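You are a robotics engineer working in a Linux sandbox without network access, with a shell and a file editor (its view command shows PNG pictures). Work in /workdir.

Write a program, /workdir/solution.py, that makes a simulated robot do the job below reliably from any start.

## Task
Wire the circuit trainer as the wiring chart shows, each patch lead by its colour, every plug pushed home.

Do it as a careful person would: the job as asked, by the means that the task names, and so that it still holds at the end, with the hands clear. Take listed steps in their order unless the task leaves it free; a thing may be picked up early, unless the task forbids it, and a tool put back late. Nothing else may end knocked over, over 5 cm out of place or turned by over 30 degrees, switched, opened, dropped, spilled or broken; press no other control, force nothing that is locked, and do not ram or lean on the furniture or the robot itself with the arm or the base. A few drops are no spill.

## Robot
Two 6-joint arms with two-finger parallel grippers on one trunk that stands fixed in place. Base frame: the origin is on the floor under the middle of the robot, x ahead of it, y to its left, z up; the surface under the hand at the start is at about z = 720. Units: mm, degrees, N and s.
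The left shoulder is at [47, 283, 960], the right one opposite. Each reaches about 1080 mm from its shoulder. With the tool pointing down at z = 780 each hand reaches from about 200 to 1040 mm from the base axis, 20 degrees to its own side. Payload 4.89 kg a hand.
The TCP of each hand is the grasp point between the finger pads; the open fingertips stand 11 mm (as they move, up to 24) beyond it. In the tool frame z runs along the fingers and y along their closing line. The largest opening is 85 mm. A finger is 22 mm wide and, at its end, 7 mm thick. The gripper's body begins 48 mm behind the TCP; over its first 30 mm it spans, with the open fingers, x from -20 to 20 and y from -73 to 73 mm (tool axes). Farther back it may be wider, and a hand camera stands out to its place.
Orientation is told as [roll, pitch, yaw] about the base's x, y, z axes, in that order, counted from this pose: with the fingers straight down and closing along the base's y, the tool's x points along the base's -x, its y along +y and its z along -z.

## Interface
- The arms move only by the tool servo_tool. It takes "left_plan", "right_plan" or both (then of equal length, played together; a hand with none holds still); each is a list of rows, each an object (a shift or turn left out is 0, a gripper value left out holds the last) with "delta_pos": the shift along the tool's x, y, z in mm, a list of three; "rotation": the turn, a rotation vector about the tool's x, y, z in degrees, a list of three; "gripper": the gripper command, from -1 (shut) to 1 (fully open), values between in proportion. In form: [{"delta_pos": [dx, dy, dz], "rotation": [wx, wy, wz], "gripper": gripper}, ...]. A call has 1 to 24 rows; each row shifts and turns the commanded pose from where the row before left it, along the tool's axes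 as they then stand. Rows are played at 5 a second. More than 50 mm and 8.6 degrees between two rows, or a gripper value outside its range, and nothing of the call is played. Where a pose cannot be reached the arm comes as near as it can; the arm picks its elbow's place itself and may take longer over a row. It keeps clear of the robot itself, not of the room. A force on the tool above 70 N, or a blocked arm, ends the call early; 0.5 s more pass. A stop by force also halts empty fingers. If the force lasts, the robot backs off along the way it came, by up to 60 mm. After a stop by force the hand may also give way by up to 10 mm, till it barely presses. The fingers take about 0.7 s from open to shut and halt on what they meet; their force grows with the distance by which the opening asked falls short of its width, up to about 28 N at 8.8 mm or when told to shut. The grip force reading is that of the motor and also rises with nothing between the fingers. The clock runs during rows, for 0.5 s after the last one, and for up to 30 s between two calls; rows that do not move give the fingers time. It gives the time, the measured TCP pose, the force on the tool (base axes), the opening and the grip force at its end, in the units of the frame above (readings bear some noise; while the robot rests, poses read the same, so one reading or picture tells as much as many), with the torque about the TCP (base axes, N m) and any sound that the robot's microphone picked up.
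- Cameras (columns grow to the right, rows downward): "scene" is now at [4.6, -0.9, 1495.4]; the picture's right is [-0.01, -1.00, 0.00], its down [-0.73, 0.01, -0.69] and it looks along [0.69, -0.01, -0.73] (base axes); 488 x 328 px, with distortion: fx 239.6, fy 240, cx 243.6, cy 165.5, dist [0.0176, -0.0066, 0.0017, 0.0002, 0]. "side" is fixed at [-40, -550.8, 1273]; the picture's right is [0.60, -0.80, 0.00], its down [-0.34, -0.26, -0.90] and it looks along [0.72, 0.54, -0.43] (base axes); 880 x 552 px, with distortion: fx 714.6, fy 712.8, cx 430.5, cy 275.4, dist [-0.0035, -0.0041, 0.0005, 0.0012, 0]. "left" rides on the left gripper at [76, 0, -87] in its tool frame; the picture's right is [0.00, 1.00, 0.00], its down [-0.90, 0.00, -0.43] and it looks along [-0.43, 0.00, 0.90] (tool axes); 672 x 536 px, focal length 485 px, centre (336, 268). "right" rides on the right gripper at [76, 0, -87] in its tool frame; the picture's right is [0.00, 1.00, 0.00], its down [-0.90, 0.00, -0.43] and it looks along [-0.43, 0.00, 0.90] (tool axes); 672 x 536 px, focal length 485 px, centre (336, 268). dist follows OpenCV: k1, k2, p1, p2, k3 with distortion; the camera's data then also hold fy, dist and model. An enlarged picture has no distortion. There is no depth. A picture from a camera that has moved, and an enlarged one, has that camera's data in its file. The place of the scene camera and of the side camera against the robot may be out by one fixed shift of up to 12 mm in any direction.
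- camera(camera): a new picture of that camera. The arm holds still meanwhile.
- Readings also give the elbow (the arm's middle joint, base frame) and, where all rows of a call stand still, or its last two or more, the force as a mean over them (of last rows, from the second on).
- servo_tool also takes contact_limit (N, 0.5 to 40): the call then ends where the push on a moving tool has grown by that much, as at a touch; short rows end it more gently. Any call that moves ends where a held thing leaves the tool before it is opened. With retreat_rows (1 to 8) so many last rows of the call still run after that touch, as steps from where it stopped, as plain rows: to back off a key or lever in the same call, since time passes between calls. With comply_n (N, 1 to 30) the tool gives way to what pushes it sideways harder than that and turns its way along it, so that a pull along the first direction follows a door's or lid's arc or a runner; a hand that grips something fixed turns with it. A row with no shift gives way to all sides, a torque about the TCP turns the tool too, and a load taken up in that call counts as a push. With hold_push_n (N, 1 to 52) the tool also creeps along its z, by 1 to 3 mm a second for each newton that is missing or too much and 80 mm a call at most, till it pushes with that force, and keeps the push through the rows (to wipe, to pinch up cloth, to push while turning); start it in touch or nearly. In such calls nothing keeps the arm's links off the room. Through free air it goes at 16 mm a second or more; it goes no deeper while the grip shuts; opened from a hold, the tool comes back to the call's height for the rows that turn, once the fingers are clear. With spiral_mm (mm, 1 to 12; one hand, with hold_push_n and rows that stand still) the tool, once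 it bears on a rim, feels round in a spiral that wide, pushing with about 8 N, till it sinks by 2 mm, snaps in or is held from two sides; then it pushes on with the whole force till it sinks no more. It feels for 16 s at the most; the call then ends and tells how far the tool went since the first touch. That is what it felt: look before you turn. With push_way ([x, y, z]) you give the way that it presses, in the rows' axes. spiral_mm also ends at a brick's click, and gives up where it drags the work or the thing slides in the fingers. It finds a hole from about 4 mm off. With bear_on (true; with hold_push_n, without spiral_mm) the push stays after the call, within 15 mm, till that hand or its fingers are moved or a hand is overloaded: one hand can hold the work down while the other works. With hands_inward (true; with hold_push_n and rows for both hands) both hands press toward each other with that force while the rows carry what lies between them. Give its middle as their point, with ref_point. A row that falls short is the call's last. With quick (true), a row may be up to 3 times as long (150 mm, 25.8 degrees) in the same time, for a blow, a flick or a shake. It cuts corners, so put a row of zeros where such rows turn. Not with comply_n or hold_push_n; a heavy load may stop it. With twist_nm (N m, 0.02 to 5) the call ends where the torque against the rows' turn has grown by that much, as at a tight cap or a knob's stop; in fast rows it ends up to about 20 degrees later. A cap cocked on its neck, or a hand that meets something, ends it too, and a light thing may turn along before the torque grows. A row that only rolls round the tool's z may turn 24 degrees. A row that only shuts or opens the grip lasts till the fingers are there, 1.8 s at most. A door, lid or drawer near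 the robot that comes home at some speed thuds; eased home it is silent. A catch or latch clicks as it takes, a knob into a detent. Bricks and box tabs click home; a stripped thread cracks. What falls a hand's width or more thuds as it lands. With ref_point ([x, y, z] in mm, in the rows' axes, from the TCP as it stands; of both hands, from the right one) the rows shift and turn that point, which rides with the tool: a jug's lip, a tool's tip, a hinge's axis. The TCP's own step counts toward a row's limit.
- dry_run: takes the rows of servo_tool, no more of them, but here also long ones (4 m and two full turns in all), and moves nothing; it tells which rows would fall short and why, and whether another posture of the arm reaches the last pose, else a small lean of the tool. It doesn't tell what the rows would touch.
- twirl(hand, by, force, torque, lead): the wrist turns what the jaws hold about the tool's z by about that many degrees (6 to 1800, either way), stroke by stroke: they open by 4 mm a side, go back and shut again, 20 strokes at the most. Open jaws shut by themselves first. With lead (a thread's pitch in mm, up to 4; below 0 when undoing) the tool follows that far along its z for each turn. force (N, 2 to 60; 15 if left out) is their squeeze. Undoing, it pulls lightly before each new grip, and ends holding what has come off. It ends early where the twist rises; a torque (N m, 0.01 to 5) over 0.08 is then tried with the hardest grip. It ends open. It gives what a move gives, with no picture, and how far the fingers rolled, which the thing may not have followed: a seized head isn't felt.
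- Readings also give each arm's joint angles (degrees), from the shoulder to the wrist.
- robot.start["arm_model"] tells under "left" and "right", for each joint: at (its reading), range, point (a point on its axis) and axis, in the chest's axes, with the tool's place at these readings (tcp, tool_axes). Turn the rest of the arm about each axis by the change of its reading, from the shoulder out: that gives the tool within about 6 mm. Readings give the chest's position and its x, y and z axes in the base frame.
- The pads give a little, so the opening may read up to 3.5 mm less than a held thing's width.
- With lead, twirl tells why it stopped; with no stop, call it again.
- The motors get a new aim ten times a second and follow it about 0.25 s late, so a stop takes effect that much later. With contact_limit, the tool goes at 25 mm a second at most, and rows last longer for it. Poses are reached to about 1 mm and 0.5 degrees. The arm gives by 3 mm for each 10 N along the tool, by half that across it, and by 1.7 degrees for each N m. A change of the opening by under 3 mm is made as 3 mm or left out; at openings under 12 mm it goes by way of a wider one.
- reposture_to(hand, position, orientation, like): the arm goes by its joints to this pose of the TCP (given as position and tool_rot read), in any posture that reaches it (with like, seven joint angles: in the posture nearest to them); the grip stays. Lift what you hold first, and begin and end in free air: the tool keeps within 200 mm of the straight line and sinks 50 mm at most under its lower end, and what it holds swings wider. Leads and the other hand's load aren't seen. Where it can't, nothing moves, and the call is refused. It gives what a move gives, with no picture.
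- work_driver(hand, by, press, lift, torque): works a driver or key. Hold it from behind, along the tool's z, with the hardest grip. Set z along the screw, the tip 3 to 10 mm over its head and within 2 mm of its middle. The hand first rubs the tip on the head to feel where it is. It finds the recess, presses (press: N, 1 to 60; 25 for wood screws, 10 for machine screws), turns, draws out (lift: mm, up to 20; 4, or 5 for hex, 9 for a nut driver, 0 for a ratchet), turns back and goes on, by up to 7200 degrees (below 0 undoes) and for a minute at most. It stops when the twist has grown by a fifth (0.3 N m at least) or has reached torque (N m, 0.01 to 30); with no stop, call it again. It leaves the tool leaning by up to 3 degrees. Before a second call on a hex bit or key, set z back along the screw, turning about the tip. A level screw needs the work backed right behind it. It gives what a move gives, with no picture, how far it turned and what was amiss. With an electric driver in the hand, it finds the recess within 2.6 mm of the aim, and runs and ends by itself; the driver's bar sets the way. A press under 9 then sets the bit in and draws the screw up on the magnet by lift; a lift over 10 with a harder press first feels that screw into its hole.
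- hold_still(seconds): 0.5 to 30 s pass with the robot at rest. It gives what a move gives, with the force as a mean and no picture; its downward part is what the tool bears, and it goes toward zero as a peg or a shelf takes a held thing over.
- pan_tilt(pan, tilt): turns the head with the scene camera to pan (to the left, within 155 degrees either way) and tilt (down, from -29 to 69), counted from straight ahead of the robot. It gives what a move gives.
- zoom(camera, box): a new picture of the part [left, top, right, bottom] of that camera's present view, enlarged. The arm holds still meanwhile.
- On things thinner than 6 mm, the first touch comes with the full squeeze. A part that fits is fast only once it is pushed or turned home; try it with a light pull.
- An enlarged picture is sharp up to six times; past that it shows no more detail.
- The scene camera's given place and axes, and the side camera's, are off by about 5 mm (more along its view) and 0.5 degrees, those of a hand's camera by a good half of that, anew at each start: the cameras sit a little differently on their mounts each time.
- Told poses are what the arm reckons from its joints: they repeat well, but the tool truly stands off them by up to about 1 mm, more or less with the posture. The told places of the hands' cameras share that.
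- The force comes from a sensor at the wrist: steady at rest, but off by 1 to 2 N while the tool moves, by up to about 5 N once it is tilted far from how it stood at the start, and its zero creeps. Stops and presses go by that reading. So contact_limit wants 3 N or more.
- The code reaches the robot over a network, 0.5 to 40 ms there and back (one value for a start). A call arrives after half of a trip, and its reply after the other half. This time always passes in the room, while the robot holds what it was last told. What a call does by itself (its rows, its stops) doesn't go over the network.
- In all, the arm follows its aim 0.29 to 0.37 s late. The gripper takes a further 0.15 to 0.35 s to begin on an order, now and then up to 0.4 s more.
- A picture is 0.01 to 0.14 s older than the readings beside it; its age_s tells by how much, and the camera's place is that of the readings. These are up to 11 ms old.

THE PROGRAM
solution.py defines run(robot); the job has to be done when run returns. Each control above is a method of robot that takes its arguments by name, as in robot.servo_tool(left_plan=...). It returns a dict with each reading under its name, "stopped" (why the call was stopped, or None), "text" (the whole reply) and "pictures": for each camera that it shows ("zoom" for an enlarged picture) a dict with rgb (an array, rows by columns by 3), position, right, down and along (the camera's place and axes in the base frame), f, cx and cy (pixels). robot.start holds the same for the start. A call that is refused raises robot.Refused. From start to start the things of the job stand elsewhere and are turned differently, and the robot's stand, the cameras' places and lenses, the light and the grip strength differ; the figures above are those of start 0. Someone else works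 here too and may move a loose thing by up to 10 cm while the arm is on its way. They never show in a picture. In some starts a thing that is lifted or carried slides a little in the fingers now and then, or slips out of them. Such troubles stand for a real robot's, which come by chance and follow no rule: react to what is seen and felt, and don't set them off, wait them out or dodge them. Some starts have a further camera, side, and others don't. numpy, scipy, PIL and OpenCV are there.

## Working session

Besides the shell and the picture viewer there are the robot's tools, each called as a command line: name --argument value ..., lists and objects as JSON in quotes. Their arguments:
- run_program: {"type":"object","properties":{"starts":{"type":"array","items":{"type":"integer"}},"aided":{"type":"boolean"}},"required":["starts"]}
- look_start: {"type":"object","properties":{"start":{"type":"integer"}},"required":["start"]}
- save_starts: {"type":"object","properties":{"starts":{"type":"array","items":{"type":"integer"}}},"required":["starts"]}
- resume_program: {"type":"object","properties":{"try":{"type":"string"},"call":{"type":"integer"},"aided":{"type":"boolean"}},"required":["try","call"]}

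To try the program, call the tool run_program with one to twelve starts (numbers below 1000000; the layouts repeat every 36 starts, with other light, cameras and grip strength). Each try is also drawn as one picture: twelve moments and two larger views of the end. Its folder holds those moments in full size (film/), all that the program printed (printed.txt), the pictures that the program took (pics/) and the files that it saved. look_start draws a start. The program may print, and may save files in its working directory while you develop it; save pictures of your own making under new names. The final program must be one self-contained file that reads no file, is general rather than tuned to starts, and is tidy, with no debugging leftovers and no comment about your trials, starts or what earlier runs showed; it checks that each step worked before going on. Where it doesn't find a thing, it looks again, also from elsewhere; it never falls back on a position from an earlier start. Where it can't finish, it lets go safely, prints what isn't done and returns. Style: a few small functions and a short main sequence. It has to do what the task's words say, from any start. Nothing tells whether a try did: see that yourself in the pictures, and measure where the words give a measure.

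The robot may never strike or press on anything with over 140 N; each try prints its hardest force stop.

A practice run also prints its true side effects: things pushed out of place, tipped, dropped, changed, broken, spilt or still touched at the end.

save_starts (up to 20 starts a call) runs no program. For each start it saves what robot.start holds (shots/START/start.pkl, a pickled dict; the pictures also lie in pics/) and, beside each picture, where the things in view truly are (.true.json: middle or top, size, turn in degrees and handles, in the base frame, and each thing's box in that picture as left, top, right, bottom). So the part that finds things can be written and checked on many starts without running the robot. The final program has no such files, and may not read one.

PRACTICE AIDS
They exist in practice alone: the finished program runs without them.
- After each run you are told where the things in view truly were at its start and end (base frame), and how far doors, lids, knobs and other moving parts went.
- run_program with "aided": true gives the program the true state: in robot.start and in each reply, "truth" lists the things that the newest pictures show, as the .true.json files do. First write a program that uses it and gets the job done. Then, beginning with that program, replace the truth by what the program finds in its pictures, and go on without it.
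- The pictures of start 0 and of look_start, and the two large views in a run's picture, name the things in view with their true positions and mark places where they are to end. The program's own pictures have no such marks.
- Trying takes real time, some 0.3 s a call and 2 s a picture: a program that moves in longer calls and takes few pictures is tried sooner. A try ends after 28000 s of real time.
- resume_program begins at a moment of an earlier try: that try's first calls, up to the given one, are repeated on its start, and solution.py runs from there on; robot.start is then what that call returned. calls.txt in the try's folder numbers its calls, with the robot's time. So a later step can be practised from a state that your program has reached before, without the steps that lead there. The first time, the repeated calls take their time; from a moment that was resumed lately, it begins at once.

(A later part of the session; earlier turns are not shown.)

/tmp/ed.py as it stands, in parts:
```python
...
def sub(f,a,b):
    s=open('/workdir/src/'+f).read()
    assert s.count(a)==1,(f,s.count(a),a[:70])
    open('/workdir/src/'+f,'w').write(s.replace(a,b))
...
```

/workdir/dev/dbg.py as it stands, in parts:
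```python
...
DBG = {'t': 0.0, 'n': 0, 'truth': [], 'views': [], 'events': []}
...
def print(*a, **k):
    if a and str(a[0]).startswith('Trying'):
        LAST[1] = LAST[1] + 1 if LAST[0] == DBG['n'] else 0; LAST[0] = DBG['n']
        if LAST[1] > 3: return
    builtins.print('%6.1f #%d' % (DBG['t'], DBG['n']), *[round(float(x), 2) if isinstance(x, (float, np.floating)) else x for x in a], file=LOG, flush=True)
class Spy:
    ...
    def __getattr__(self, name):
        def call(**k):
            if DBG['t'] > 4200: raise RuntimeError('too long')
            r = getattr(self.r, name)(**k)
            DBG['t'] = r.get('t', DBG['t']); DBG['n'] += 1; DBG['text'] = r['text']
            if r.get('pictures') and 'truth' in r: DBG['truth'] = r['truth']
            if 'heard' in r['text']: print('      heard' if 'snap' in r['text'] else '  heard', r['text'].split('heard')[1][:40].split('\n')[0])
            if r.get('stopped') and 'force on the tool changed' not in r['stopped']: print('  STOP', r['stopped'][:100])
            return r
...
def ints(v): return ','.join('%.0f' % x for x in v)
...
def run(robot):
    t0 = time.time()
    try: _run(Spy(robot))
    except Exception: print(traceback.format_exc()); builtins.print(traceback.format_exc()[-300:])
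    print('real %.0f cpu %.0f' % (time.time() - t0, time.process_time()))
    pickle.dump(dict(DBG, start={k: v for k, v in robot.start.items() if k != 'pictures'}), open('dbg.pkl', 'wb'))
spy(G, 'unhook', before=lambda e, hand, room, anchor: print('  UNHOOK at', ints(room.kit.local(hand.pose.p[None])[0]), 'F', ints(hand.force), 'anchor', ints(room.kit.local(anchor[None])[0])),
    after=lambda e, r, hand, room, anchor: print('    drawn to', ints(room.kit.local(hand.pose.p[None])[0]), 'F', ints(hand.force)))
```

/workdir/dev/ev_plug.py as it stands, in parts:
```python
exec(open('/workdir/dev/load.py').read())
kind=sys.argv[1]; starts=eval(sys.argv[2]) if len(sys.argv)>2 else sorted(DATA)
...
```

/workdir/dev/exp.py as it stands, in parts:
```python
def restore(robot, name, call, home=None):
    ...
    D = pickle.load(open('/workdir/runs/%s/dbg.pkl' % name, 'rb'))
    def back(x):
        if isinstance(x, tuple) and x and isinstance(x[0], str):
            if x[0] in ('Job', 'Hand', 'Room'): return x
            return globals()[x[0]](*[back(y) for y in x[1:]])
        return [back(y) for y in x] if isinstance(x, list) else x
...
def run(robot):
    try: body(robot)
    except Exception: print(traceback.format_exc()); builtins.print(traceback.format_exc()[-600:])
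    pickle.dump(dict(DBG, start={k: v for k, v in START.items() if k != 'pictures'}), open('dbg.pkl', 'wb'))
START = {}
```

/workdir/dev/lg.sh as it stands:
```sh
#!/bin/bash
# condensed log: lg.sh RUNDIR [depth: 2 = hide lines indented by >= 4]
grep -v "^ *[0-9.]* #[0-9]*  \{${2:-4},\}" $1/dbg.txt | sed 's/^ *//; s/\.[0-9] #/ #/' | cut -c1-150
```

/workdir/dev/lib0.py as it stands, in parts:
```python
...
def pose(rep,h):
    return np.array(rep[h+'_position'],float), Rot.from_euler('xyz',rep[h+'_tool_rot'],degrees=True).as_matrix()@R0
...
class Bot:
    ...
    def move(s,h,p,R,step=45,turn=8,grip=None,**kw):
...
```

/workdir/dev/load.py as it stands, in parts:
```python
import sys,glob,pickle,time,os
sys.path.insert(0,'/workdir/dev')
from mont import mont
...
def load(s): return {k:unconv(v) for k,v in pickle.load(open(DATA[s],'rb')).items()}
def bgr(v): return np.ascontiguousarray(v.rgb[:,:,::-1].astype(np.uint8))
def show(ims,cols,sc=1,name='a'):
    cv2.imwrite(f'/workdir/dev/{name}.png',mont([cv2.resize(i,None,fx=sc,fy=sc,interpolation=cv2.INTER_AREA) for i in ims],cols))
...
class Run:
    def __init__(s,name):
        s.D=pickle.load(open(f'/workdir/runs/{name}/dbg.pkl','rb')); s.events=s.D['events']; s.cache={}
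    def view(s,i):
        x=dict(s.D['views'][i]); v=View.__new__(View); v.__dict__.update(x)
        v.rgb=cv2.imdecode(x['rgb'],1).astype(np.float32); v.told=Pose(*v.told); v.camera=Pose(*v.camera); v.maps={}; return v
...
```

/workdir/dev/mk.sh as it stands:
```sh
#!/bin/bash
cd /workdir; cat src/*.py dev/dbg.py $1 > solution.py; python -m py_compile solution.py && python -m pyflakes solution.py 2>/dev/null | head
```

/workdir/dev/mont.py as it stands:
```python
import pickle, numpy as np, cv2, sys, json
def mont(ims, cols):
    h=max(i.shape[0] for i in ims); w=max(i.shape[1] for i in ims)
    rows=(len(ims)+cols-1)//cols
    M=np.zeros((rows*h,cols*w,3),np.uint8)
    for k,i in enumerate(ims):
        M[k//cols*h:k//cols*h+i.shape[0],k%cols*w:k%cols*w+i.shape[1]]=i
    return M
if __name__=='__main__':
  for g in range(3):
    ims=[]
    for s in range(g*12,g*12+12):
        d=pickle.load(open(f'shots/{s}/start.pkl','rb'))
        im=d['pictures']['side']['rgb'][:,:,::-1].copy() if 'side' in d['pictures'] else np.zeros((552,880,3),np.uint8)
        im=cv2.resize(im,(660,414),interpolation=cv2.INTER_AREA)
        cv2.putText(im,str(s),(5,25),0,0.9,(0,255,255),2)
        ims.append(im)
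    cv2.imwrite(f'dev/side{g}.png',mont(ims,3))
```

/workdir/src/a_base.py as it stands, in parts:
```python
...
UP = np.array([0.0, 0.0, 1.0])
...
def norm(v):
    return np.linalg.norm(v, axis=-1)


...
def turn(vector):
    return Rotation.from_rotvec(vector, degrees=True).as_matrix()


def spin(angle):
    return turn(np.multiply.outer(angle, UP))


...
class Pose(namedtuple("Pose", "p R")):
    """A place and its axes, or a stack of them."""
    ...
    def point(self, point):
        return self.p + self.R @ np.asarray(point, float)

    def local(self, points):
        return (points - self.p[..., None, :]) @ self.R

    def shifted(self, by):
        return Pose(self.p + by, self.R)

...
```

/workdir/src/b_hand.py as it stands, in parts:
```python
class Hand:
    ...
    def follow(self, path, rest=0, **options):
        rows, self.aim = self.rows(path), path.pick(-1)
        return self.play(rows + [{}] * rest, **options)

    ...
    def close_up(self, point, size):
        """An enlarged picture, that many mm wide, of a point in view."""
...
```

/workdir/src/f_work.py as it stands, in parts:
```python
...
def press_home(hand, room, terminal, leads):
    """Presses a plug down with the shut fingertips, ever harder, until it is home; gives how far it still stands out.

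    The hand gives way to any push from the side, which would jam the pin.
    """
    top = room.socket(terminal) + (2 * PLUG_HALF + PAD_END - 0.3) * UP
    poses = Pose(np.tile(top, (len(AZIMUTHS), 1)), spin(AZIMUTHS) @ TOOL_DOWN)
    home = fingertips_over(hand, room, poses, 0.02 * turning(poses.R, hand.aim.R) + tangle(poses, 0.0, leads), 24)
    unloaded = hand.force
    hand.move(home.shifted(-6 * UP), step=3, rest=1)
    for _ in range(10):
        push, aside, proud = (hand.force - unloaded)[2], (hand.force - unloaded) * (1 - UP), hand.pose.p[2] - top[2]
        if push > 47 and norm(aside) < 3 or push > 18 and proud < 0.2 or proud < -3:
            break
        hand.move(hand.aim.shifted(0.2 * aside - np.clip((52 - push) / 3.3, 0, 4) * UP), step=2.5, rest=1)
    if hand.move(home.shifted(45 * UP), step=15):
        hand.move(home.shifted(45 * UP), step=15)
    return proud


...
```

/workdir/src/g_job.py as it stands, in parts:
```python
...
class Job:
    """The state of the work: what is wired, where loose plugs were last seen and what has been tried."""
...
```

```bash
cd /workdir && ls runs/*/dbg.pkl | tr '\n' ' '; echo; dev/lg.sh runs/026_start63 | grep -v " \(blue\|yellow\|black\) v" | awk '{ if ($1>300) print }' | grep -v "PLAN . \(blue\|yellow\|black\)" | head -70 | cut -c1-130
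```

```text
runs/010_start1/dbg.pkl runs/015_start4/dbg.pkl runs/015_start5/dbg.pkl runs/016_start4/dbg.pkl runs/017_start4/dbg.pkl runs/018_start6/dbg.pkl runs/019_start43/dbg.pkl runs/019_start44/dbg.pkl runs/019_start45/dbg.pkl runs/019_start46/dbg.pkl runs/019_start47/dbg.pkl runs/019_start48/dbg.pkl runs/020_start49/dbg.pkl runs/020_start50/dbg.pkl runs/020_start51/dbg.pkl runs/020_start53/dbg.pkl runs/020_start54/dbg.pkl runs/020_start55/dbg.pkl runs/020_start56/dbg.pkl runs/020_start57/dbg.pkl runs/020_start58/dbg.pkl runs/020_start59/dbg.pkl runs/020_start60/dbg.pkl runs/021_start56/dbg.pkl runs/022_start56/dbg.pkl runs/023_start52/dbg.pkl runs/024_start52/dbg.pkl runs/025_start55/dbg.pkl runs/026_start61/dbg.pkl runs/026_start62/dbg.pkl runs/026_start64/dbg.pkl runs/026_start65/dbg.pkl runs/026_start66/dbg.pkl runs/026_start67/dbg.pkl runs/026_start68/dbg.pkl runs/026_start69/dbg.pkl runs/026_start70/dbg.pkl runs/026_start71/dbg.pkl 
315 #228 e60 PANEL v53 home 96    
370 #262   laid at -57,214,-11 tilt 14
480 #326   set in 13 pecks 9 at -2.3 0.2 depth 9.1 boot -5,9,-0
508 #348 e86 PANEL v70 home 13 96    
524 #362 e97 red v74+4 @63,367 60,396,-46 pin -9,5,0 s0.86  | 66,338,-9 pin 0,-0,-10 s0.83 
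524 #363 e99 PLAN l red 66,338,-9 -> L lean 0 cost 4.2/0.7 tilt 1
540 #370 Trying again: the left hand was stopped in row 3 (left hand): the force on the tool changed by as much as was asked; the 
559 #386 e101 PANEL v79 home 13 96    
572 #398 e112 red v83+4 @63,367 60,396,-46 pin -9,5,0 s0.84  | 64,338,-9 pin 0,0,-10 s0.80 
572 #399 e114 PLAN l red 64,338,-9 -> L lean 0 cost 4.2/0.7 tilt 0
588 #406 Trying again: the left hand was stopped in row 3 (left hand): the force on the tool changed by as much as was asked; the 
606 #422 e116 PANEL v88 home 13 96    
618 #434 e127 red v92+4 @62,367 60,396,-46 pin -9,5,0 s0.87  | 64,339,-9 pin 0,-0,-10 s0.85 
618 #435 e129 PLAN l red 60,396,-46 -> L lean 44 cost 7.5/5.6 tilt 45
632 #440 Trying again: the fingers met something on their way to the plug
651 #455 e131 PANEL v97 home 13 96    
663 #467 e142 red v101+4 @62,367 60,396,-46 pin -9,5,0 s0.85  | 63,339,-9 pin 0,-0,-10 s0.80 
663 #468 e144 PLAN l red 63,339,-9 -> L lean 0 cost 4.1/0.7 tilt 0
678 #475 Trying again: the left hand was stopped in row 3 (left hand): the force on the tool changed by as much as was asked; the 
697 #491 e146 PANEL v106 home 13 96    
708 #503 e157 red v110+4 @62,367 60,396,-46 pin -9,5,0 s0.87  | 63,339,-9 pin 0,-0,-10 s0.82 
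708 #504 e159 PLAN l red 63,339,-9 -> L lean 29 cost 4.7/0.7 tilt 30
724 #511 Trying again: the left hand was stopped in row 3 (left hand): the force on the tool changed by as much as was asked; the 
743 #527 e161 PANEL v115 home 13 96    
755 #539 e172 red v119+4 @61,367 60,396,-46 pin -9,5,0 s0.86  | 63,339,-10 pin 0,-0,-10 s0.79 
755 #540 e174 PLAN l red 63,339,-10 -> L lean 29 cost 4.7/0.7 tilt 30
770 #547 Trying again: the left hand was stopped in row 3 (left hand): the force on the tool changed by as much as was asked; the 
789 #563 e176 PANEL v124 home 13 96    
801 #575 e187 red v128+4 @61,367 64,338,-9 pin 0,-0,-10 s0.86  | 60,396,-46 pin -9,5,0 s0.84 
801 #576 e189 PLAN l red 60,396,-46 -> None slack 17 cost 12.7/4.7 tilt 1
839 #587   laid at -109,320,-12 tilt 6
858 #603 e193 red v132+4 @-129,299 -113,295,-37 pin -9,3,0 s0.82 
858 #604 e195 PLAN l red -113,295,-37 -> L lean 29 cost 3.2/1.7 tilt 61
900 #622   set in L pecks 1 at 1.0 0.2 depth 10.0 boot -5,9,0
928 #644 e200 PANEL v138 home 13 96 L    
996 #686   set in 14 pecks 1 at 0.7 0.2 depth 15.0 boot -10,-1,0
1024 #708 e220 PANEL v152 home 13 14 96 L    
1072 #736   set in A1 pecks 1 at 1.2 0.4 depth 10.8 boot -6,8,-0
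1100 #758 e236 PANEL v162 home 13 14 96 A1 L    
1147 #782   laid at -62,-330,-10 tilt 36
1211 #820   set in A2 pecks 1 at 0.6 -0.9 depth 11.9 boot -10,-3,-0
1239 #842 e256 PANEL v176 home 13 14 96 A1 A2 L    
1303 #891   laid at -55,-333,-15 tilt 15
1380 #932   set in N pecks 3 at 0.1 -0.1 depth 9.8 boot -10,-0,-0
1410 #955 e281 PANEL v199 home 13 14 96 A1 A2 L N    
1426 #969 e290 red v203+4 @-113,295 57,337,-9 pin 5,1,-9 s0.50 
1437 #979 e292 red v203+7 @57,337 65,338,-9 pin 0,-0,-10 s0.76 
1437 #980 e294 PLAN l red 65,338,-9 -> 95 lean 0 cost 0.8/0.7 tilt 0
1456 #988 Trying again: the left hand was stopped in row 3 (left hand): the force on the tool changed by as much as was asked; the
1477 #1004 e296 PANEL v211 home 13 14 96 A1 A2 L N    slid -1,1,0
1490 #1016 e305 red v215+4 @65,338 64,339,-9 pin -0,0,-10 s0.79 
1490 #1017 e307 PLAN l red 64,339,-9 -> 95 lean 29 cost 3.2/0.7 tilt 30
1507 #1024 Trying again: the left hand was stopped in row 3 (left hand): the force on the tool changed by as much as was asked; th
1528 #1040 e309 PANEL v220 home 13 14 96 A1 A2 L N    slid -2,1,0
1541 #1052 e318 red v224+4 @64,339 62,340,-9 pin 0,0,-10 s0.78 
1541 #1053 e320 PLAN l red 62,340,-9 -> 95 lean 14 cost 1.3/0.8 tilt 14
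1559 #1061 Trying again: the left hand was stopped in row 3 (left hand): the force on the tool changed by as much as was asked; th
1579 #1077 e322 PANEL v229 home 13 14 96 A1 A2 L N    slid -3,2,1
1591 #1089 e331 red v233+4 @62,340 61,340,-10 pin -0,0,-10 s0.81 
1591 #1090 e333 PLAN l red 61,340,-10 -> 95 lean 14 cost 1.1/0.7 tilt 15
1608 #1098 Trying again: the left hand was stopped in row 3 (left hand): the force on the tool changed by as much as was asked; th
1629 #1114 e335 PANEL v238 home 13 14 96 A1 A2 L N    slid -3,2,1
1642 #1126 e344 red v242+4 @61,340 60,341,-9 pin 0,0,-10 s0.83 
1642 #1127 e346 PLAN l red 60,341,-9 -> 95 lean 0 cost 1.0/0.7 tilt 0
1658 #1134 Trying again: the left hand was stopped in row 3 (left hand): the force on the tool changed by as much as was asked; th
1678 #1150 e348 PANEL v247 home 13 14 96 A1 A2 L N    slid -5,2,1
1691 #1162 e357 red v251+4 @60,341 58,341,-10 pin -0,0,-10 s0.76 
1691 #1163 e359 PLAN l red 58,341,-10 -> 95 lean 14 cost 1.5/0.8 tilt 15
1706 #1170 Trying again: the left hand was stopped in row 3 (left hand): the force on the tool changed by as much as was asked; th
1726 #1186 e361 PANEL v256 home 13 14 96 A1 A2 L N    slid -5,2,1
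```

```bash
cd /workdir && dev/lg.sh runs/026_start72 | grep -v " \(blue\|red\|black\) v" | grep -v "@[-0-9,]* $" | awk '{ if ($1>500) print }' | head -60 | cut -c1-130
```

```text
512 #334 e95 yellow v70+4 @59,-291 90,-246,-37 pin -6,8,0 s0.85  | 87,-182,-37 pin -6,-8,0 s0.74 
512 #335 e97 PLAN r yellow 90,-246,-37 -> 14 lean 44 cost 3.1/2.5 tilt 45
559 #354   set in 14 pecks 1 at 0.8 -0.7 depth 13.8 boot -10,3,0
589 #376 e102 PANEL v76 home 13 14 95 96 L    
602 #388 e111 yellow v80+4 @87,-182 87,-180,-37 pin -5,-8,0 s0.86 
602 #389 e113 PLAN r yellow 87,-180,-37 -> None slack 121 cost 20.2/12.2 tilt 15
613 #395 Trying again: the fingers did not close on the plug
631 #410 e114 PANEL v84 home 13 14 95 96 L    
643 #422 e123 yellow v88+4 @87,-180 86,-181,-35 pin -5,-8,2 s0.83 
643 #423 e125 PLAN r yellow 86,-181,-35 -> None slack 116 cost 19.2/11.2 tilt 1
654 #429 Trying again: the fingers did not close on the plug
672 #444 e126 PANEL v92 home 13 14 95 96 L    
685 #456 e135 yellow v96+4 @86,-181 87,-180,-37 pin -5,-8,0 s0.87 
693 #465 e137 yellow v96+7 @87,-180 87,-180,-38 pin -5,-8,-0 s0.86 
705 #477 e139 yellow v103+4 @130,-110 87,-180,-37 pin -5,-8,-0 s0.81 
714 #486 e141 yellow v103+7 @87,-180 87,-181,-37 pin -5,-8,0 s0.83 
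727 #498 e143 yellow v110+4 @60,-290 86,-180,-37 pin -5,-8,0 s0.84 
735 #507 e145 yellow v110+7 @86,-180 86,-180,-37 pin -5,-8,0 s0.84 
749 #519 e147 yellow v117+4 @200,-340 86,-180,-37 pin -5,-9,0 s0.80 
757 #528 e149 yellow v117+7 @86,-180 86,-180,-37 pin -5,-9,0 s0.80 
857 #642 Trying again: no loose yellow plug could be found and reached
867 #654 e169 PANEL v160 home 13 14 95 96 L    
884 #669 e180 PLAN r blue 55,-397,-46 -> A2 lean 44 cost 5.4/3.8 tilt 43
930 #686   set in A2 pecks 1 at 0.3 -1.1 depth 8.7 boot -10,-1,-0
960 #708 e185 PANEL v170 home 13 14 95 96 A2 L    
971 #721 e196 PLAN r blue 99,-286,-38 -> None lean 105 cost 11.0/3.0 tilt 12
1000 #732   laid at -37,-326,-15 tilt 15
1016 #749 e201 PLAN r blue -45,-341,-37 -> N lean 29 cost 3.6/3.2 tilt 61
1068 #767   set in N pecks 1 at 1.4 -0.2 depth 14.4 boot -10,1,-0
1096 #789 e206 PANEL v185 home 13 14 95 96 L N  PROUD A2  
1134 #808 e215 PANEL v189 home 13 14 95 96 A2 L N    
1151 #826 e224 yellow v193+6 @86,-180 86,-180,-37 pin -5,-8,0 s0.81 
1159 #835 e226 yellow v193+9 @86,-180 86,-180,-37 pin -5,-8,0 s0.82 
1177 #853 e228 yellow v202+6 @130,-110 87,-180,-37 pin -5,-8,1 s0.83 
1177 #854 e230 PLAN r yellow 87,-180,-37 -> None slack 136 cost 24.8/16.8 tilt 15
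1191 #860 Trying again: the fingers did not close on the plug
1211 #875 e231 PANEL v208 home 13 14 95 96 A2 L N    
1226 #893 e240 yellow v212+6 @87,-180 86,-180,-37 pin -5,-9,0 s0.80 
1234 #902 e242 yellow v212+9 @86,-180 86,-180,-37 pin -5,-9,0 s0.81 
1249 #920 e244 yellow v221+6 @130,-110 87,-180,-37 pin -5,-9,0 s0.86 
1257 #929 e246 yellow v221+9 @87,-180 87,-180,-37 pin -5,-9,0 s0.87 
1273 #947 e248 yellow v230+6 @60,-290 86,-179,-37 pin -5,-9,0 s0.79 
1281 #956 e250 yellow v230+9 @86,-179 86,-179,-37 pin -5,-9,0 s0.78 
1298 #974 e252 yellow v239+6 @200,-340 86,-179,-37 pin -5,-9,0 s0.81 
1307 #984 e254 yellow v239+9 @86,-179 86,-180,-37 pin -5,-9,0 s0.80 
1307 #985 e256 PLAN r yellow 86,-180,-37 -> None slack 134 cost 20.1/12.1 tilt 15
1322 #991 Trying again: the fingers did not close on the plug
1343 #1006 e257 PANEL v248 home 13 14 95 96 A2 L N    
1359 #1024 e266 yellow v252+6 @86,-180 87,-180,-38 pin -5,-8,-0 s0.80 
1368 #1033 e268 yellow v252+9 @87,-180 87,-180,-38 pin -5,-9,-0 s0.81 
1382 #1051 e270 yellow v261+6 @130,-110 87,-180,-37 pin -6,-8,1 s0.83 
1391 #1060 e272 yellow v261+9 @87,-180 87,-180,-37 pin -5,-8,0 s0.82 
1409 #1078 e274 yellow v270+6 @60,-290 86,-180,-37 pin -5,-8,0 s0.77 
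1417 #1087 e276 yellow v270+9 @86,-180 86,-180,-37 pin -5,-8,0 s0.80 
1431 #1105 e278 yellow v279+6 @200,-340 86,-179,-37 pin -5,-9,0 s0.82 
1440 #1114 e280 yellow v279+9 @86,-179 86,-180,-37 pin -5,-9,0 s0.79 
1456 #1132 e282 yellow v288+6 @-120,-260 56,-193,-12 pin 7,5,-5 s0.35 
1467 #1142 e284 yellow v288+9 @56,-193 87,-180,-37 pin -5,-8,0 s0.65 
1483 #1160 e286 yellow v297+6 @-80,-0 100,8,39 pin -8,-4,5 s0.36 
1492 #1167 e288 yellow v297+8 @100,8 191,52,-18 pin 7,4,-6 s0.48 
```

save_starts --starts '[63,72]'

```text
shots/63: start.pkl, pics/000_scene.true.json, pics/000_right.true.json, pics/000_left.true.json, pics/000_side.true.json
shots/72: start.pkl, pics/000_scene.true.json, pics/000_right.true.json, pics/000_left.true.json, pics/000_side.true.json
```

```bash
cd /workdir && sed -n 362,372p runs/026_start63/calls.txt; sed -n '/e99 PLAN/,/e101/p' runs/026_start63/dbg.txt | cut -c1-140; grep -h -B4 -A3 "STOP" runs/026_start{68,71}/dbg.txt | cut -c1-150; grep -B6 -A6 UNHOOK runs/026_start67/dbg.txt | cut -c1-140
```

```text
362 524.5 s camera
363 529.9 s dry_run
364 531.6 s servo_tool
365 531.6 s dry_run
366 534.1 s servo_tool
367 534.1 s zoom
368 537.4 s servo_tool
369 538.7 s servo_tool
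370 540.0 s servo_tool
371 542.1 s servo_tool
372 544.2 s servo_tool
 524.5 #363 e99 PLAN l red 66,338,-9 -> L lean 0 cost 4.2/0.7 tilt 1
 534.1 #367     look e100 v78 [-0.3  0.2 -0.1] ang 1 s0.96 
 538.7 #369       force [-0.9  1.7  0.8] z -47.1 w 12.8
 540.0 #370 Trying again: the left hand was stopped in row 3 (left hand): the force on the tool changed by as much as was asked; the command
 559.4 #386       stand L fill 0.23 s0.44 [-0.9  0.1 -1. ]
 559.4 #386       stand 13 fill 0.99 s0.84 [-0.2  0.6 -1.2]
 559.4 #386       stand 96 fill 1.00 s0.75 [ 0.2 -0.1 -2.7]
 559.4 #386       stand N fill 0.21 s0.46 [ 0.7  0.8 -3. ]
 559.4 #386 e101 PANEL v79 home 13 96    
 628.9 #400   set in A1 pecks 1 at 0.7 -0.1 depth 8.6 boot -5,9,-0
 635.5 #404       force [ 0.8  0.1 -0.2] z 56.9 w 0.0
 641.6 #407       force [-3.2 -3.4 27. ] z 5.1 w 0.0
 642.9 #408       heard : snap
 642.9 #408   STOP stopped in row 3 (right hand): the force on the tool passed its limit at 70 N (the readings are from
 645.5 #410       force [-3.6 -2.7 19.3] z -0.2 w 0.0
 657.7 #424       stand L fill 1.00 s0.78 [ 0.1 -0.8 -1.4]
 657.7 #424       stand 95 fill 1.00 s0.92 [ 0.5 -0.3 -1.4]
--
1125.6 #730 e187 blue v138+4 @-105,-300 -107,-300,-37 pin -10,1,0 s0.87 
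1125.6 #731 e189 PLAN r blue -107,-300,-37 -> N lean 29 cost 11.7/3.4 tilt 60
1132.1 #735     look e190 v142 [-0.3 -0.1  0.2] ang 3 s0.92 
1136.9 #737       force [1.4 0.2 0.7] z -79.0 w 12.8
1142.8 #740   STOP stopped in row 3 (right hand): the held thing left the tool; the commanded pose is now the measured 
1142.8 #740 Trying again: the right hand did not arrive (stopped in row 3 (right hand): the held thing left the tool; the commanded pose is now the me
1156.3 #754       stand L fill 1.00 s0.80 [-0.1 -0.5 -1.4]
1156.3 #754       stand 95 fill 1.00 s0.89 [-0.  -0.3 -1.2]
--
1343.5 #855       force [-1.7 -1.3 21.2] z 1.1 w 0.0
1344.7 #856       force [-2.2 -2.2 25.9] z 1.0 w 0.0
1346.0 #857       force [-2.9 -3.4 33.9] z 0.8 w 0.0
1347.2 #858       force [-4. -5. 41.] z 0.6 w 0.0
1348.6 #859   STOP stopped in row 3 (right hand): the force on the tool passed its limit at 87 N (the readings are from
1349.8 #860       force [-0.4 -0.1 10.8] z 1.0 w 0.0
1351.1 #861       force [-0.9 -1.5 17.3] z 0.6 w 0.0
1352.3 #862       force [-1.3 -0.1 24.6] z 0.9 w 0.0
 852.0 #559       stand A2 fill 1.00 s0.82 [-0.3 -0.1  0.3]
 852.0 #559 e157 PANEL v105 home 13 14 95 96 A1 A2 L    
 863.5 #571 e166 blue v109+4 @97,-294 97,-294,-37 pin -9,-4,0 s0.87 
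 863.5 #572 e168 PLAN r blue 97,-294,-37 -> N lean 59 cost 5.5/3.9 tilt 31
 869.3 #576     look e169 v113 [-0.2  0.   0. ] ang 0 s0.96 
 874.2 #578       force [1.2 0.  0.6] z -74.8 w 12.9
 902.4 #584   UNHOOK at -79,125,112 F -1,-4,1 anchor -62,-125,0
 909.6 #586     drift [-0.8  1.7 -0.1]
 917.4 #588     drawn to 106,-0,243 F -2,0,1
 930.3 #591     drift [ 1.1 -1.1 -0.9]
 930.3 #592     look e171 v114 [-0.2 -0.5 -0. ] ang 0 s0.90 
 975.0 #620   set in N pecks 9 at -3.0 0.7 depth 6.5 boot -1,10,-0
 979.4 #624       force [-1.6  1.2  2.5] z -5.0 w 0.0
```

```bash
cd /workdir && cat > /tmp/e7.py <<'EOF'
import sys; sys.path.insert(0,'/workdir/dev')
from ed import *
sub('f_work.py','''        if push > 47 and norm(aside) < 3 or push > 18 and proud < 0.2 or proud < -3:
            break
''','''        at_bottom = proud < 0.2 and push > 18 or proud < 1.4 and (push > 30 or "snap" in hand.reply["text"])
        if at_bottom or push > 45 and norm(aside) < 3 or proud < -3:
            break
''')
sub('f_work.py',"np.clip((52 - push) / 3.3, 0, 4)","np.clip((50 - push) / 3.3, 0, 3)")
s=open('/workdir/dev/dbg.py').read()
s=s.replace("""    pickle.dump(dict(DBG, start={k: v for k, v in robot.start.items() if k != 'pictures'}), open('dbg.pkl', 'wb'))
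""","""    dump(robot.start)
def dump(start):
    for k in range(0, len(DBG['views']), 80): pickle.dump(DBG['views'][k:k + 80], open('dbg_v%02d.pkl' % (k // 80), 'wb'))
    pickle.dump(dict(DBG, views=[], start={k: v for k, v in start.items() if k != 'pictures'}), open('dbg.pkl', 'wb'))
""").replace("print('  STOP', r['stopped'][:100])","print('  STOP', r['stopped'][:100 + 150 * ('passed' in r['stopped'])])")
open('/workdir/dev/dbg.py','w').write(s)
s=open('/workdir/dev/load.py').read()
s=s.replace("s.events=s.D['events']; s.cache={}","s.events=s.D['events']; s.cache={}\n        for p in sorted(glob.glob(f'/workdir/runs/{name}/dbg_v*.pkl')): s.D['views']+=pickle.load(open(p,'rb'))")
open('/workdir/dev/load.py','w').write(s)
s=open('/workdir/dev/exp.py').read()
s=s.replace("""    def back(x):
""","""    import glob
    for p in sorted(glob.glob('/workdir/runs/%s/dbg_v*.pkl' % name)): D['views'] += pickle.load(open(p, 'rb'))
    def back(x):
""",1).replace("    pickle.dump(dict(DBG, start={k: v for k, v in START.items() if k != 'pictures'}), open('dbg.pkl', 'wb'))","    dump(START)")
s+='''
def fresh(robot, start):
    """A new Job in a resumed state."""
    rb = Spy(robot); now = robot.start
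    rb.start = pickle.load(open('/workdir/shots/%d/start.pkl' % start, 'rb')); START.update(rb.start)
    job = Job(rb)
    for h in job.hands: h.reply = now; h.aim = h.pose; h.opening = 0.0 if h.width < 14.5 else float(round(h.width))
    return job
'''
open('/workdir/dev/exp.py','w').write(s)
EOF
python /tmp/e7.py
cat > dev/exp1.py <<'EOF'
def body(robot):
    job = fresh(robot, 63); hand = job.hands[0]; p0 = hand.pose.p; f0 = hand.force
    def rep(tag): builtins.print(tag, 'F', ints(hand.force - f0), 'z %.1f' % (hand.pose.p - p0)[2], 'w', hand.width, hand.reply['text'].split('heard')[1][:12] if 'heard' in hand.reply['text'] else '', end=' | ')
    hand.close_up(hand.pose.point([0, 0, 35]), 90)
    for k in range(12):
        r = hand.move(hand.aim.shifted(2.5 * UP)); rep('up')
        if k == 4: hand.close_up(hand.pose.point([0, 0, 35]), 90)
        if r: break
    hand.close_up(hand.pose.point([0, 0, 35]), 90)
EOF
dev/mk.sh "dev/exp.py dev/exp1.py"
```

```text
(no output)
```

resume_program --try "026_start63" --call 369

```text
start 63: the program ran to its end; ended at 540 s after 3 calls; force stops 0; side effects: wr red b is still touched; picture: runs/028_start63/film.png
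truly, at the start (base frame, mm): red patch lead middle [754.0, 362.0, 733.0]; red patch plug middle [673.0, 349.0, 726.0], turned 60.0 degrees; red patch plug middle [685.0, 287.0, 758.0], turned 104.0 degrees; black patch lead middle [695.0, 153.0, 742.0]; black patch plug middle [740.0, 153.0, 729.0], turned -68.0 degrees; black patch plug middle [767.0, 124.0, 726.0], turned 87.0 degrees; yellow patch lead middle [574.0, -268.0, 737.0]; yellow patch plug middle [673.0, -245.0, 757.0], turned -90.0 degrees; yellow patch plug middle [673.0, -290.0, 757.0], turned -90.0 degrees; blue patch lead middle [663.0, -458.0, 732.0]; blue patch plug middle [709.0, -358.0, 735.0], turned -136.0 degrees; blue patch plug middle [698.0, -431.0, 729.0], turned 143.0 degrees; circuit trainer middle [618.0, -50.0, 778.0], turned -90.0 degrees; trainer kit board middle [563.0, -50.0, 733.0], turned -90.0 degrees; wiring chart middle [896.0, -154.0, 853.0], turned -97.0 degrees
truly, at the end (base frame, mm): red patch lead middle [754.0, 363.0, 732.0]; red patch plug middle [673.0, 349.0, 727.0], turned 60.0 degrees; red patch plug middle [685.0, 287.0, 758.0], turned 111.0 degrees; black patch lead middle [582.0, -12.0, 790.0]; black patch plug middle [556.0, 5.0, 783.0], turned -112.0 degrees; black patch plug middle [600.0, -110.0, 783.0], turned -116.0 degrees; yellow patch lead middle [574.0, -268.0, 737.0]; yellow patch plug middle [673.0, -245.0, 757.0], turned -90.0 degrees; yellow patch plug middle [673.0, -290.0, 757.0], turned -90.0 degrees; blue patch lead middle [663.0, -458.0, 732.0]; blue patch plug middle [709.0, -358.0, 736.0], turned -136.0 degrees; blue patch plug middle [698.0, -431.0, 729.0], turned 143.0 degrees; circuit trainer middle [618.0, -50.0, 778.0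], turned -90.0 degrees; trainer kit board middle [563.0, -50.0, 733.0], turned -90.0 degrees
up F 1,-1,-5 z 0.0 w 12.8  | ^^^^^^^^^^^^^^^^^^^^^^
  File "solution.py", line 360, in follow
    return self.play(rows + [{}] * rest, **options)
           ~~~~~~~~~^^^^^^^^^^^^^^^^^^^^^^^^^^^^^^^
  File "solution.py", line 1661, in play
    if self.opening == 0 and (abs(self.force[2]) > 10 or 'gripper' in rows[0]): print('      force', self.force, 'z %.1f' % (self.pose.p[2] - self.kit.p[2] - 58.1), 'w', self.width)
                                                                                                                                              ^^^^^^^^^^
AttributeError: 'NoneType' object has no attribute 'p'
```

```bash
cd /workdir && sed -i 's/(self.pose.p\[2\] - self.kit.p\[2\] - 58.1)/(self.pose.p[2] - (self.kit.p[2] if self.kit else 773) - 58.1)/' dev/dbg.py && dev/mk.sh "dev/exp.py dev/exp1.py"
```

```text
(no output)
```

resume_program --try "026_start63" --call 369

```text
start 63: the program ran to its end; ended at 549 s after 15 calls; force stops 0; side effects: wr red b is still touched; picture: runs/029_start63/film.png
truly, at the start (base frame, mm): red patch lead middle [754.0, 362.0, 733.0]; red patch plug middle [673.0, 349.0, 726.0], turned 60.0 degrees; red patch plug middle [685.0, 287.0, 758.0], turned 104.0 degrees; black patch lead middle [695.0, 153.0, 742.0]; black patch plug middle [740.0, 153.0, 729.0], turned -68.0 degrees; black patch plug middle [767.0, 124.0, 726.0], turned 87.0 degrees; yellow patch lead middle [574.0, -268.0, 737.0]; yellow patch plug middle [673.0, -245.0, 757.0], turned -90.0 degrees; yellow patch plug middle [673.0, -290.0, 757.0], turned -90.0 degrees; blue patch lead middle [663.0, -458.0, 732.0];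 blue patch plug middle [709.0, -358.0, 735.0], turned -136.0 degrees; blue patch plug middle [698.0, -431.0, 729.0], turned 143.0 degrees; circuit trainer middle [618.0, -50.0, 778.0], turned -90.0 degrees; trainer kit board middle [563.0, -50.0, 733.0], turned -90.0 degrees; wiring chart middle [896.0, -154.0, 853.0], turned -97.0 degrees
truly, at the end (base frame, mm): red patch lead middle [752.0, 363.0, 740.0]; red patch plug middle [673.0, 349.0, 727.0], turned 60.0 degrees; red patch plug middle [685.0, 286.0, 786.0], turned 111.0 degrees; black patch lead middle [582.0, -13.0, 806.0]; black patch plug middle [556.0, 2.0, 800.0], turned -112.0 degrees; black patch plug middle [600.0, -112.0, 795.0], turned -116.0 degrees; yellow patch lead middle [574.0, -268.0, 743.0]; yellow patch plug middle [673.0, -246.0, 764.0], turned -90.0 degrees; yellow patch plug middle [673.0, -291.0, 762.0], turned -90.0 degrees; blue patch lead middle [663.0, -458.0, 731.0]; blue patch plug middle [709.0, -358.0, 738.0], turned -126.0 degrees; blue patch plug middle [698.0, -431.0, 729.0], turned 143.0 degrees; circuit trainer middle [618.0, -52.0, 792.0], turned -90.0 degrees; trainer kit board middle [563.0, -51.0, 748.0], turned -90.0 degrees
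up F 1,-1,-5 z 0.0 w 12.8  | up F 2,-1,-14 z 0.1 w 12.8  | up F 1,-2,-20 z 0.1 w 12.8  | up F -0,-2,-20 z 2.7 w 12.8  | up F -1,-4,-21 z 10.0 w 12.8  | up F 0,-4,-21 z 13.8 w 12.8  | up F 1,-6,-21 z 16.7 w 12.8  | up F 0,-6,-21 z 19.0 w 12.8  | up F -2,-6,-21 z 21.1 w 12.8  | up F 0,-6,-21 z 24.4 w 12.8  | up F 0,-6,-22 z 26.1 w 12.8  | up F -2,-6,-22 z 28.8 w 12.8  |
```

```bash
cd /workdir && cat > /tmp/t.py <<'EOF'
exec(open('/workdir/dev/load.py').read())
R=Run('029_start63')
show([bgr(R.view(k)) for k in (0,2)],2,0.75)
EOF
python /tmp/t.py; python - <<'EOF'
import json
for c in ('left','scene'):
    d=json.load(open('/workdir/shots/63/pics/000_%s.true.json'%c))
    L=d if isinstance(d,list) else d.get('things',d)
    for t in L:
        if 'red' in t['name'] or 'board' in t['name']: print(t)
    break
EOF
```

```text
{'name': 'red patch lead', 'centre': [754.0, 362.0, 733.0], 'corners': [[696.0, 402.0, 729.0], [699.0, 291.0, 760.0], [780.0, 317.0, 733.0], [804.0, 402.0, 728.0]], 'top_z': 761.0, 'box': [481, 311, 621, 406]}
{'name': 'red patch plug', 'centre': [673.0, 349.0, 726.0], 'size': [13.0, 13.0, 48.0], 'yaw': 60.0, 'tilt': 90, 'foot_top_z': [719.0, 734.0], 'box': [529, 282, 571, 328]}
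{'name': 'red patch plug', 'centre': [685.0, 287.0, 758.0], 'size': [13.0, 13.0, 48.0], 'yaw': 104.0, 'tilt': 0, 'foot_top_z': [734.0, 782.0], 'box': [480, 322, 507, 357]}
{'name': 'trainer kit board', 'centre': [563.0, -50.0, 733.0], 'size': [740.0, 330.0, 27.0], 'yaw': -90.0, 'tilt': 0, 'foot_top_z': [720.0, 747.0], 'box': [0, 0, 576, 356]}
```

View /workdir/dev/a.png

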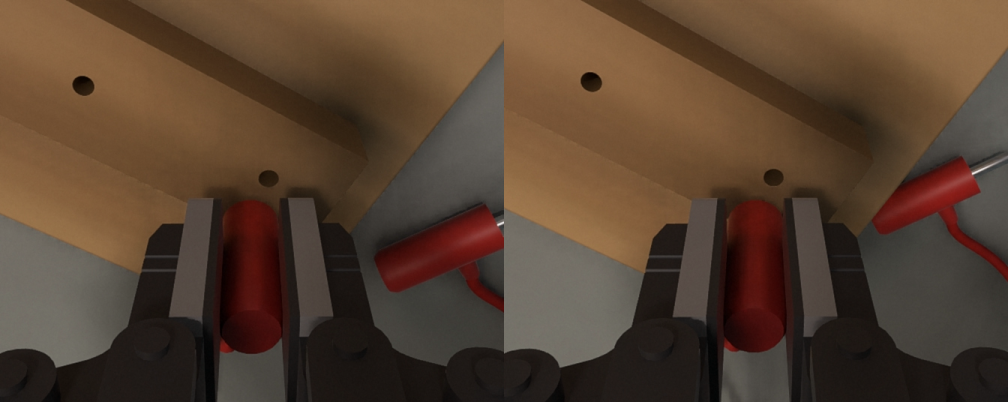

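```bash
cd /workdir && cat > /tmp/t.py <<'EOF'
import json,glob,numpy as np
for s in range(36):
    T={}
    for f in glob.glob('/workdir/shots/%d/pics/*.true.json'%s):
        d=json.load(open(f)); L=d if isinstance(d,list) else d['things']
        for t in L: T[(t['name'],tuple(t['centre']))]=t
    tr=[t for t in T.values() if t['name']=='circuit trainer']
    if not tr: print(s,'?'); continue
    tr=tr[0]; a=np.radians(tr['yaw']+90); R=np.array([[np.cos(a),-np.sin(a)],[np.sin(a),np.cos(a)]]); out=[]
    for t in T.values():
        if 'plug' in t['name']:
            x,y=(np.array(t['centre'][:2])-tr['centre'][:2])@R
            if t['centre'][2]>740 and (abs(x-55)>4 or t['tilt']>8 or t['centre'][2]!=757): out.append('%s %.0f,%.0f,%.0f tilt %d'%(t['name'][:5],x,y,t['centre'][2],t['tilt']))
            elif t['centre'][2]<=740 and t['tilt']<60: out.append('low %s %.0f,%.0f,%.0f tilt %d'%(t['name'][:5],x,y,t['centre'][2],t['tilt']))
    if out: print(s,out)
EOF
python /tmp/t.py
cat > dev/exp1.py <<'EOF'
def body(robot):
    job = fresh(robot, 63); hand = job.hands[0]; p0 = hand.pose.p; f0 = hand.force
    def rep(tag): builtins.print(tag, 'F', ints(hand.force - f0), 'T %.2f' % hand.reply['left_torque'][2], 'z %.1f' % (hand.pose.p - p0)[2], 'w', hand.width, hand.reply['text'].split('heard')[1][:12] if 'heard' in hand.reply['text'] else '', end=' | ')
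    builtins.print(hand.reply['left_joint angles'])
    pivot = hand.pose.point([0, 0, 30]); pivot[:2] = [684.5, 287.5]; builtins.print(hand.pose.local(pivot[None]))
    hand.move(hand.aim.shifted(5 * UP)); rep('up')
    for k, angle in enumerate([40] + [-80, 80] * 5):
        f = hand.force - f0
        hand.move(hand.aim.shifted(np.clip((15 + f[2]) / 3.3, 0, 5) * UP))
        turns = spin(np.linspace(0, angle, 11)[1:])
        r = hand.follow(Pose(pivot + turns @ (hand.aim.p - pivot), turns @ hand.aim.R)); rep('tw')
        if k in (0, 1, 4): hand.close_up(hand.pose.point([0, 0, 35]), 90)
        if r or hand.pose.p[2] - p0[2] > 18: break
    hand.close_up(hand.pose.point([0, 0, 35]), 90)
EOF
dev/mk.sh "dev/exp.py dev/exp1.py"
```

```text
18 ['blue  83,-336,741 tilt 61']
27 ['red p 67,337,758 tilt 0']
```

resume_program --try "026_start63" --call 369

```text
start 63: the program ran to its end; ended at 579 s after 27 calls; force stops 0; side effects: wr red b is still touched; picture: runs/030_start63/film.png
truly, at the start (base frame, mm): red patch lead middle [754.0, 362.0, 733.0]; red patch plug middle [673.0, 349.0, 726.0], turned 60.0 degrees; red patch plug middle [685.0, 287.0, 758.0], turned 104.0 degrees; black patch lead middle [695.0, 153.0, 742.0]; black patch plug middle [740.0, 153.0, 729.0], turned -68.0 degrees; black patch plug middle [767.0, 124.0, 726.0], turned 87.0 degrees; yellow patch lead middle [574.0, -268.0, 737.0]; yellow patch plug middle [673.0, -245.0, 757.0], turned -90.0 degrees; yellow patch plug middle [673.0, -290.0, 757.0], turned -90.0 degrees; blue patch lead middle [663.0, -458.0, 732.0]; blue patch plug middle [709.0, -358.0, 735.0], turned -136.0 degrees; blue patch plug middle [698.0, -431.0, 729.0], turned 143.0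 degrees; circuit trainer middle [618.0, -50.0, 778.0], turned -90.0 degrees; trainer kit board middle [563.0, -50.0, 733.0], turned -90.0 degrees; wiring chart middle [896.0, -154.0, 853.0], turned -97.0 degrees
truly, at the end (base frame, mm): red patch lead middle [754.0, 367.0, 733.0]; red patch plug middle [673.0, 348.0, 727.0], turned 49.0 degrees; red patch plug middle [685.0, 287.0, 762.0], turned 145.0 degrees; black patch lead middle [582.0, -12.0, 790.0]; black patch plug middle [556.0, 5.0, 783.0], turned -112.0 degrees; black patch plug middle [600.0, -110.0, 783.0], turned -116.0 degrees; yellow patch lead middle [574.0, -268.0, 737.0]; yellow patch plug middle [673.0, -245.0, 757.0], turned -90.0 degrees; yellow patch plug middle [673.0, -290.0, 757.0], turned -90.0 degrees; blue patch lead middle [663.0, -458.0, 732.0]; blue patch plug middle [709.0, -358.0, 736.0], turned -136.0 degrees; blue patch plug middle [698.0, -431.0, 729.0], turned 143.0 degrees; circuit trainer middle [618.0, -50.0, 778.0], turned -90.0 degrees; trainer kit board middle [563.0, -50.0, 733.0], turned -90.0 degrees
[0.7, 35.2, 0.0, 101.0, 137.5, 91.2, 31.3]
[[-5.04  0.58 30.15]]
up F 2,-1,-13 T 0.02 z 0.1 w 12.8  | tw F -2,-2,-15 T 0.04 z 0.9 w 12.8  | tw F 4,-1,-12 T 0.05 z 1.6 w 12.8  | tw F -1,-2,-12 T 0.02 z 2.4 w 12.8  | tw F 4,0,-12 T 0.05 z 3.4 w 12.8  | tw F 0,-1,-13 T 0.01 z 3.8 w 12.8  | tw F 2,1,-13 T 0.04 z 4.9 w 12.8  | tw F -1,1,-13 T 0.02 z 5.4 w 12.8  | tw F 1,0,-13 T 0.05 z 6.4 w 12.8  | tw F -1,1,-12 T 0.02 z 7.4 w 12.8  | tw F 0,2,-12 T 0.03 z 8.1 w 12.8  | tw F 1,2,-12 T 0.01 z 8.8 w 12.8  |
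```

```bash
cd /workdir && cat > dev/exp1.py <<'EOF'
def body(robot):
    job = fresh(robot, 63); hand = job.hands[0]; p0 = hand.pose.p; f0 = hand.force
    def rep(tag): builtins.print(tag, 'F', ints(hand.force - f0), 'T', hand.reply['left_torque'], 'z %.1f' % (hand.pose.point(local) - pivot0)[2], 'w', hand.width, hand.reply['text'].split('heard')[1][:12] if 'heard' in hand.reply['text'] else '', end=' | ')
    pivot0 = np.array([684.5, 287.5, 743.]); local = hand.pose.local(pivot0[None])[0]; R0 = hand.aim.R
    builtins.print('closing', R0[:, 1])
    hand.move(hand.aim.shifted(5 * UP)); rep('up')
    for k, v in enumerate([R0[:, 0], -R0[:, 0], R0[:, 0], -R0[:, 0], R0[:, 1], -R0[:, 1], R0[:, 0], -R0[:, 0], R0[:, 0], -R0[:, 0], 0 * UP]):
        f = hand.force - f0
        pivot = hand.aim.point(local) + np.clip((14 + f[2]) / 3.3, 0, 5) * UP
        axes = turn((10 if k < 6 else 18) * v) @ R0
        r = hand.move(Pose(pivot - axes @ local, axes), step=4); rep('rock')
        if k in (0, 1, 6): hand.close_up(hand.pose.point([0, 0, 35]), 90)
        if r or (hand.pose.point(local) - pivot0)[2] > 18: break
    hand.close_up(hand.pose.point([0, 0, 35]), 90)
EOF
dev/mk.sh "dev/exp.py dev/exp1.py"
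```

```text
(no output)
```

resume_program --try "026_start63" --call 369

```text
start 63: the program ran to its end; ended at 554 s after 14 calls; force stops 0; side effects: wr red b is still touched; picture: runs/031_start63/film.png
truly, at the start (base frame, mm): red patch lead middle [754.0, 362.0, 733.0]; red patch plug middle [673.0, 349.0, 726.0], turned 60.0 degrees; red patch plug middle [685.0, 287.0, 758.0], turned 104.0 degrees; black patch lead middle [695.0, 153.0, 742.0]; black patch plug middle [740.0, 153.0, 729.0], turned -68.0 degrees; black patch plug middle [767.0, 124.0, 726.0], turned 87.0 degrees; yellow patch lead middle [574.0, -268.0, 737.0]; yellow patch plug middle [673.0, -245.0, 757.0], turned -90.0 degrees; yellow patch plug middle [673.0, -290.0, 757.0], turned -90.0 degrees; blue patch lead middle [663.0, -458.0, 732.0]; blue patch plug middle [709.0, -358.0, 735.0], turned -136.0 degrees; blue patch plug middle [698.0, -431.0, 729.0], turned 143.0 degrees; circuit trainer middle [618.0, -50.0, 778.0], turned -90.0 degrees; trainer kit board middle [563.0, -50.0, 733.0], turned -90.0 degrees; wiring chart middle [896.0, -154.0, 853.0], turned -97.0 degrees
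truly, at the end (base frame, mm): red patch lead middle [754.0, 364.0, 732.0]; red patch plug middle [673.0, 349.0, 727.0], turned 60.0 degrees; red patch plug middle [684.0, 288.0, 758.0], turned 113.0 degrees; black patch lead middle [581.0, -12.0, 790.0]; black patch plug middle [556.0, 5.0, 783.0], turned -112.0 degrees; black patch plug middle [600.0, -110.0, 783.0], turned -116.0 degrees; yellow patch lead middle [574.0, -267.0, 737.0]; yellow patch plug middle [673.0, -245.0, 757.0], turned -90.0 degrees; yellow patch plug middle [673.0, -290.0, 757.0], turned -90.0 degrees; blue patch lead middle [663.0, -458.0, 732.0]; blue patch plug middle [709.0, -358.0, 736.0], turned -136.0 degrees; blue patch plug middle [698.0, -431.0, 729.0], turned 143.0 degrees; circuit trainer middle [618.0, -50.0, 778.0], turned -90.0 degrees; trainer kit board middle [563.0, -50.0, 733.0], turned -90.0 degrees
closing [-0.51  0.86  0.01]
up F 2,-1,-13 T [-0.1, -0.09, 0.03] z 0.1 w 12.8  | rock F 5,-9,-11 T [0.47, 0.24, -0.03] z 1.1 w 14.7  | rock F -6,7,-7 T [-0.53, -0.27, 0.07] z 3.2 w 14.7  | rock F 6,-9,-11 T [0.4, 0.26, -0.03] z 4.9 w 14.5  | rock F -2,8,-8 T [-0.41, -0.18, 0.07] z 6.8 w 14.5  | rock F -3,-6,-9 T [0.04, 0.04, 0.0] z 7.9 w 12.8  | rock F 7,2,-13 T [-0.22, 0.16, 0.0] z 8.5 w 12.8  | rock F 4,-16,-6 T [0.13, 0.15, -0.12] z 11.3 w 14.7  | rock F -7,10,-3 T [-0.23, 0.02, 0.13] z 14.2 w 14.5  | rock F 6,-10,-3 T [-0.09, 0.0, -0.06] z 18.5 w 12.8  |
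```

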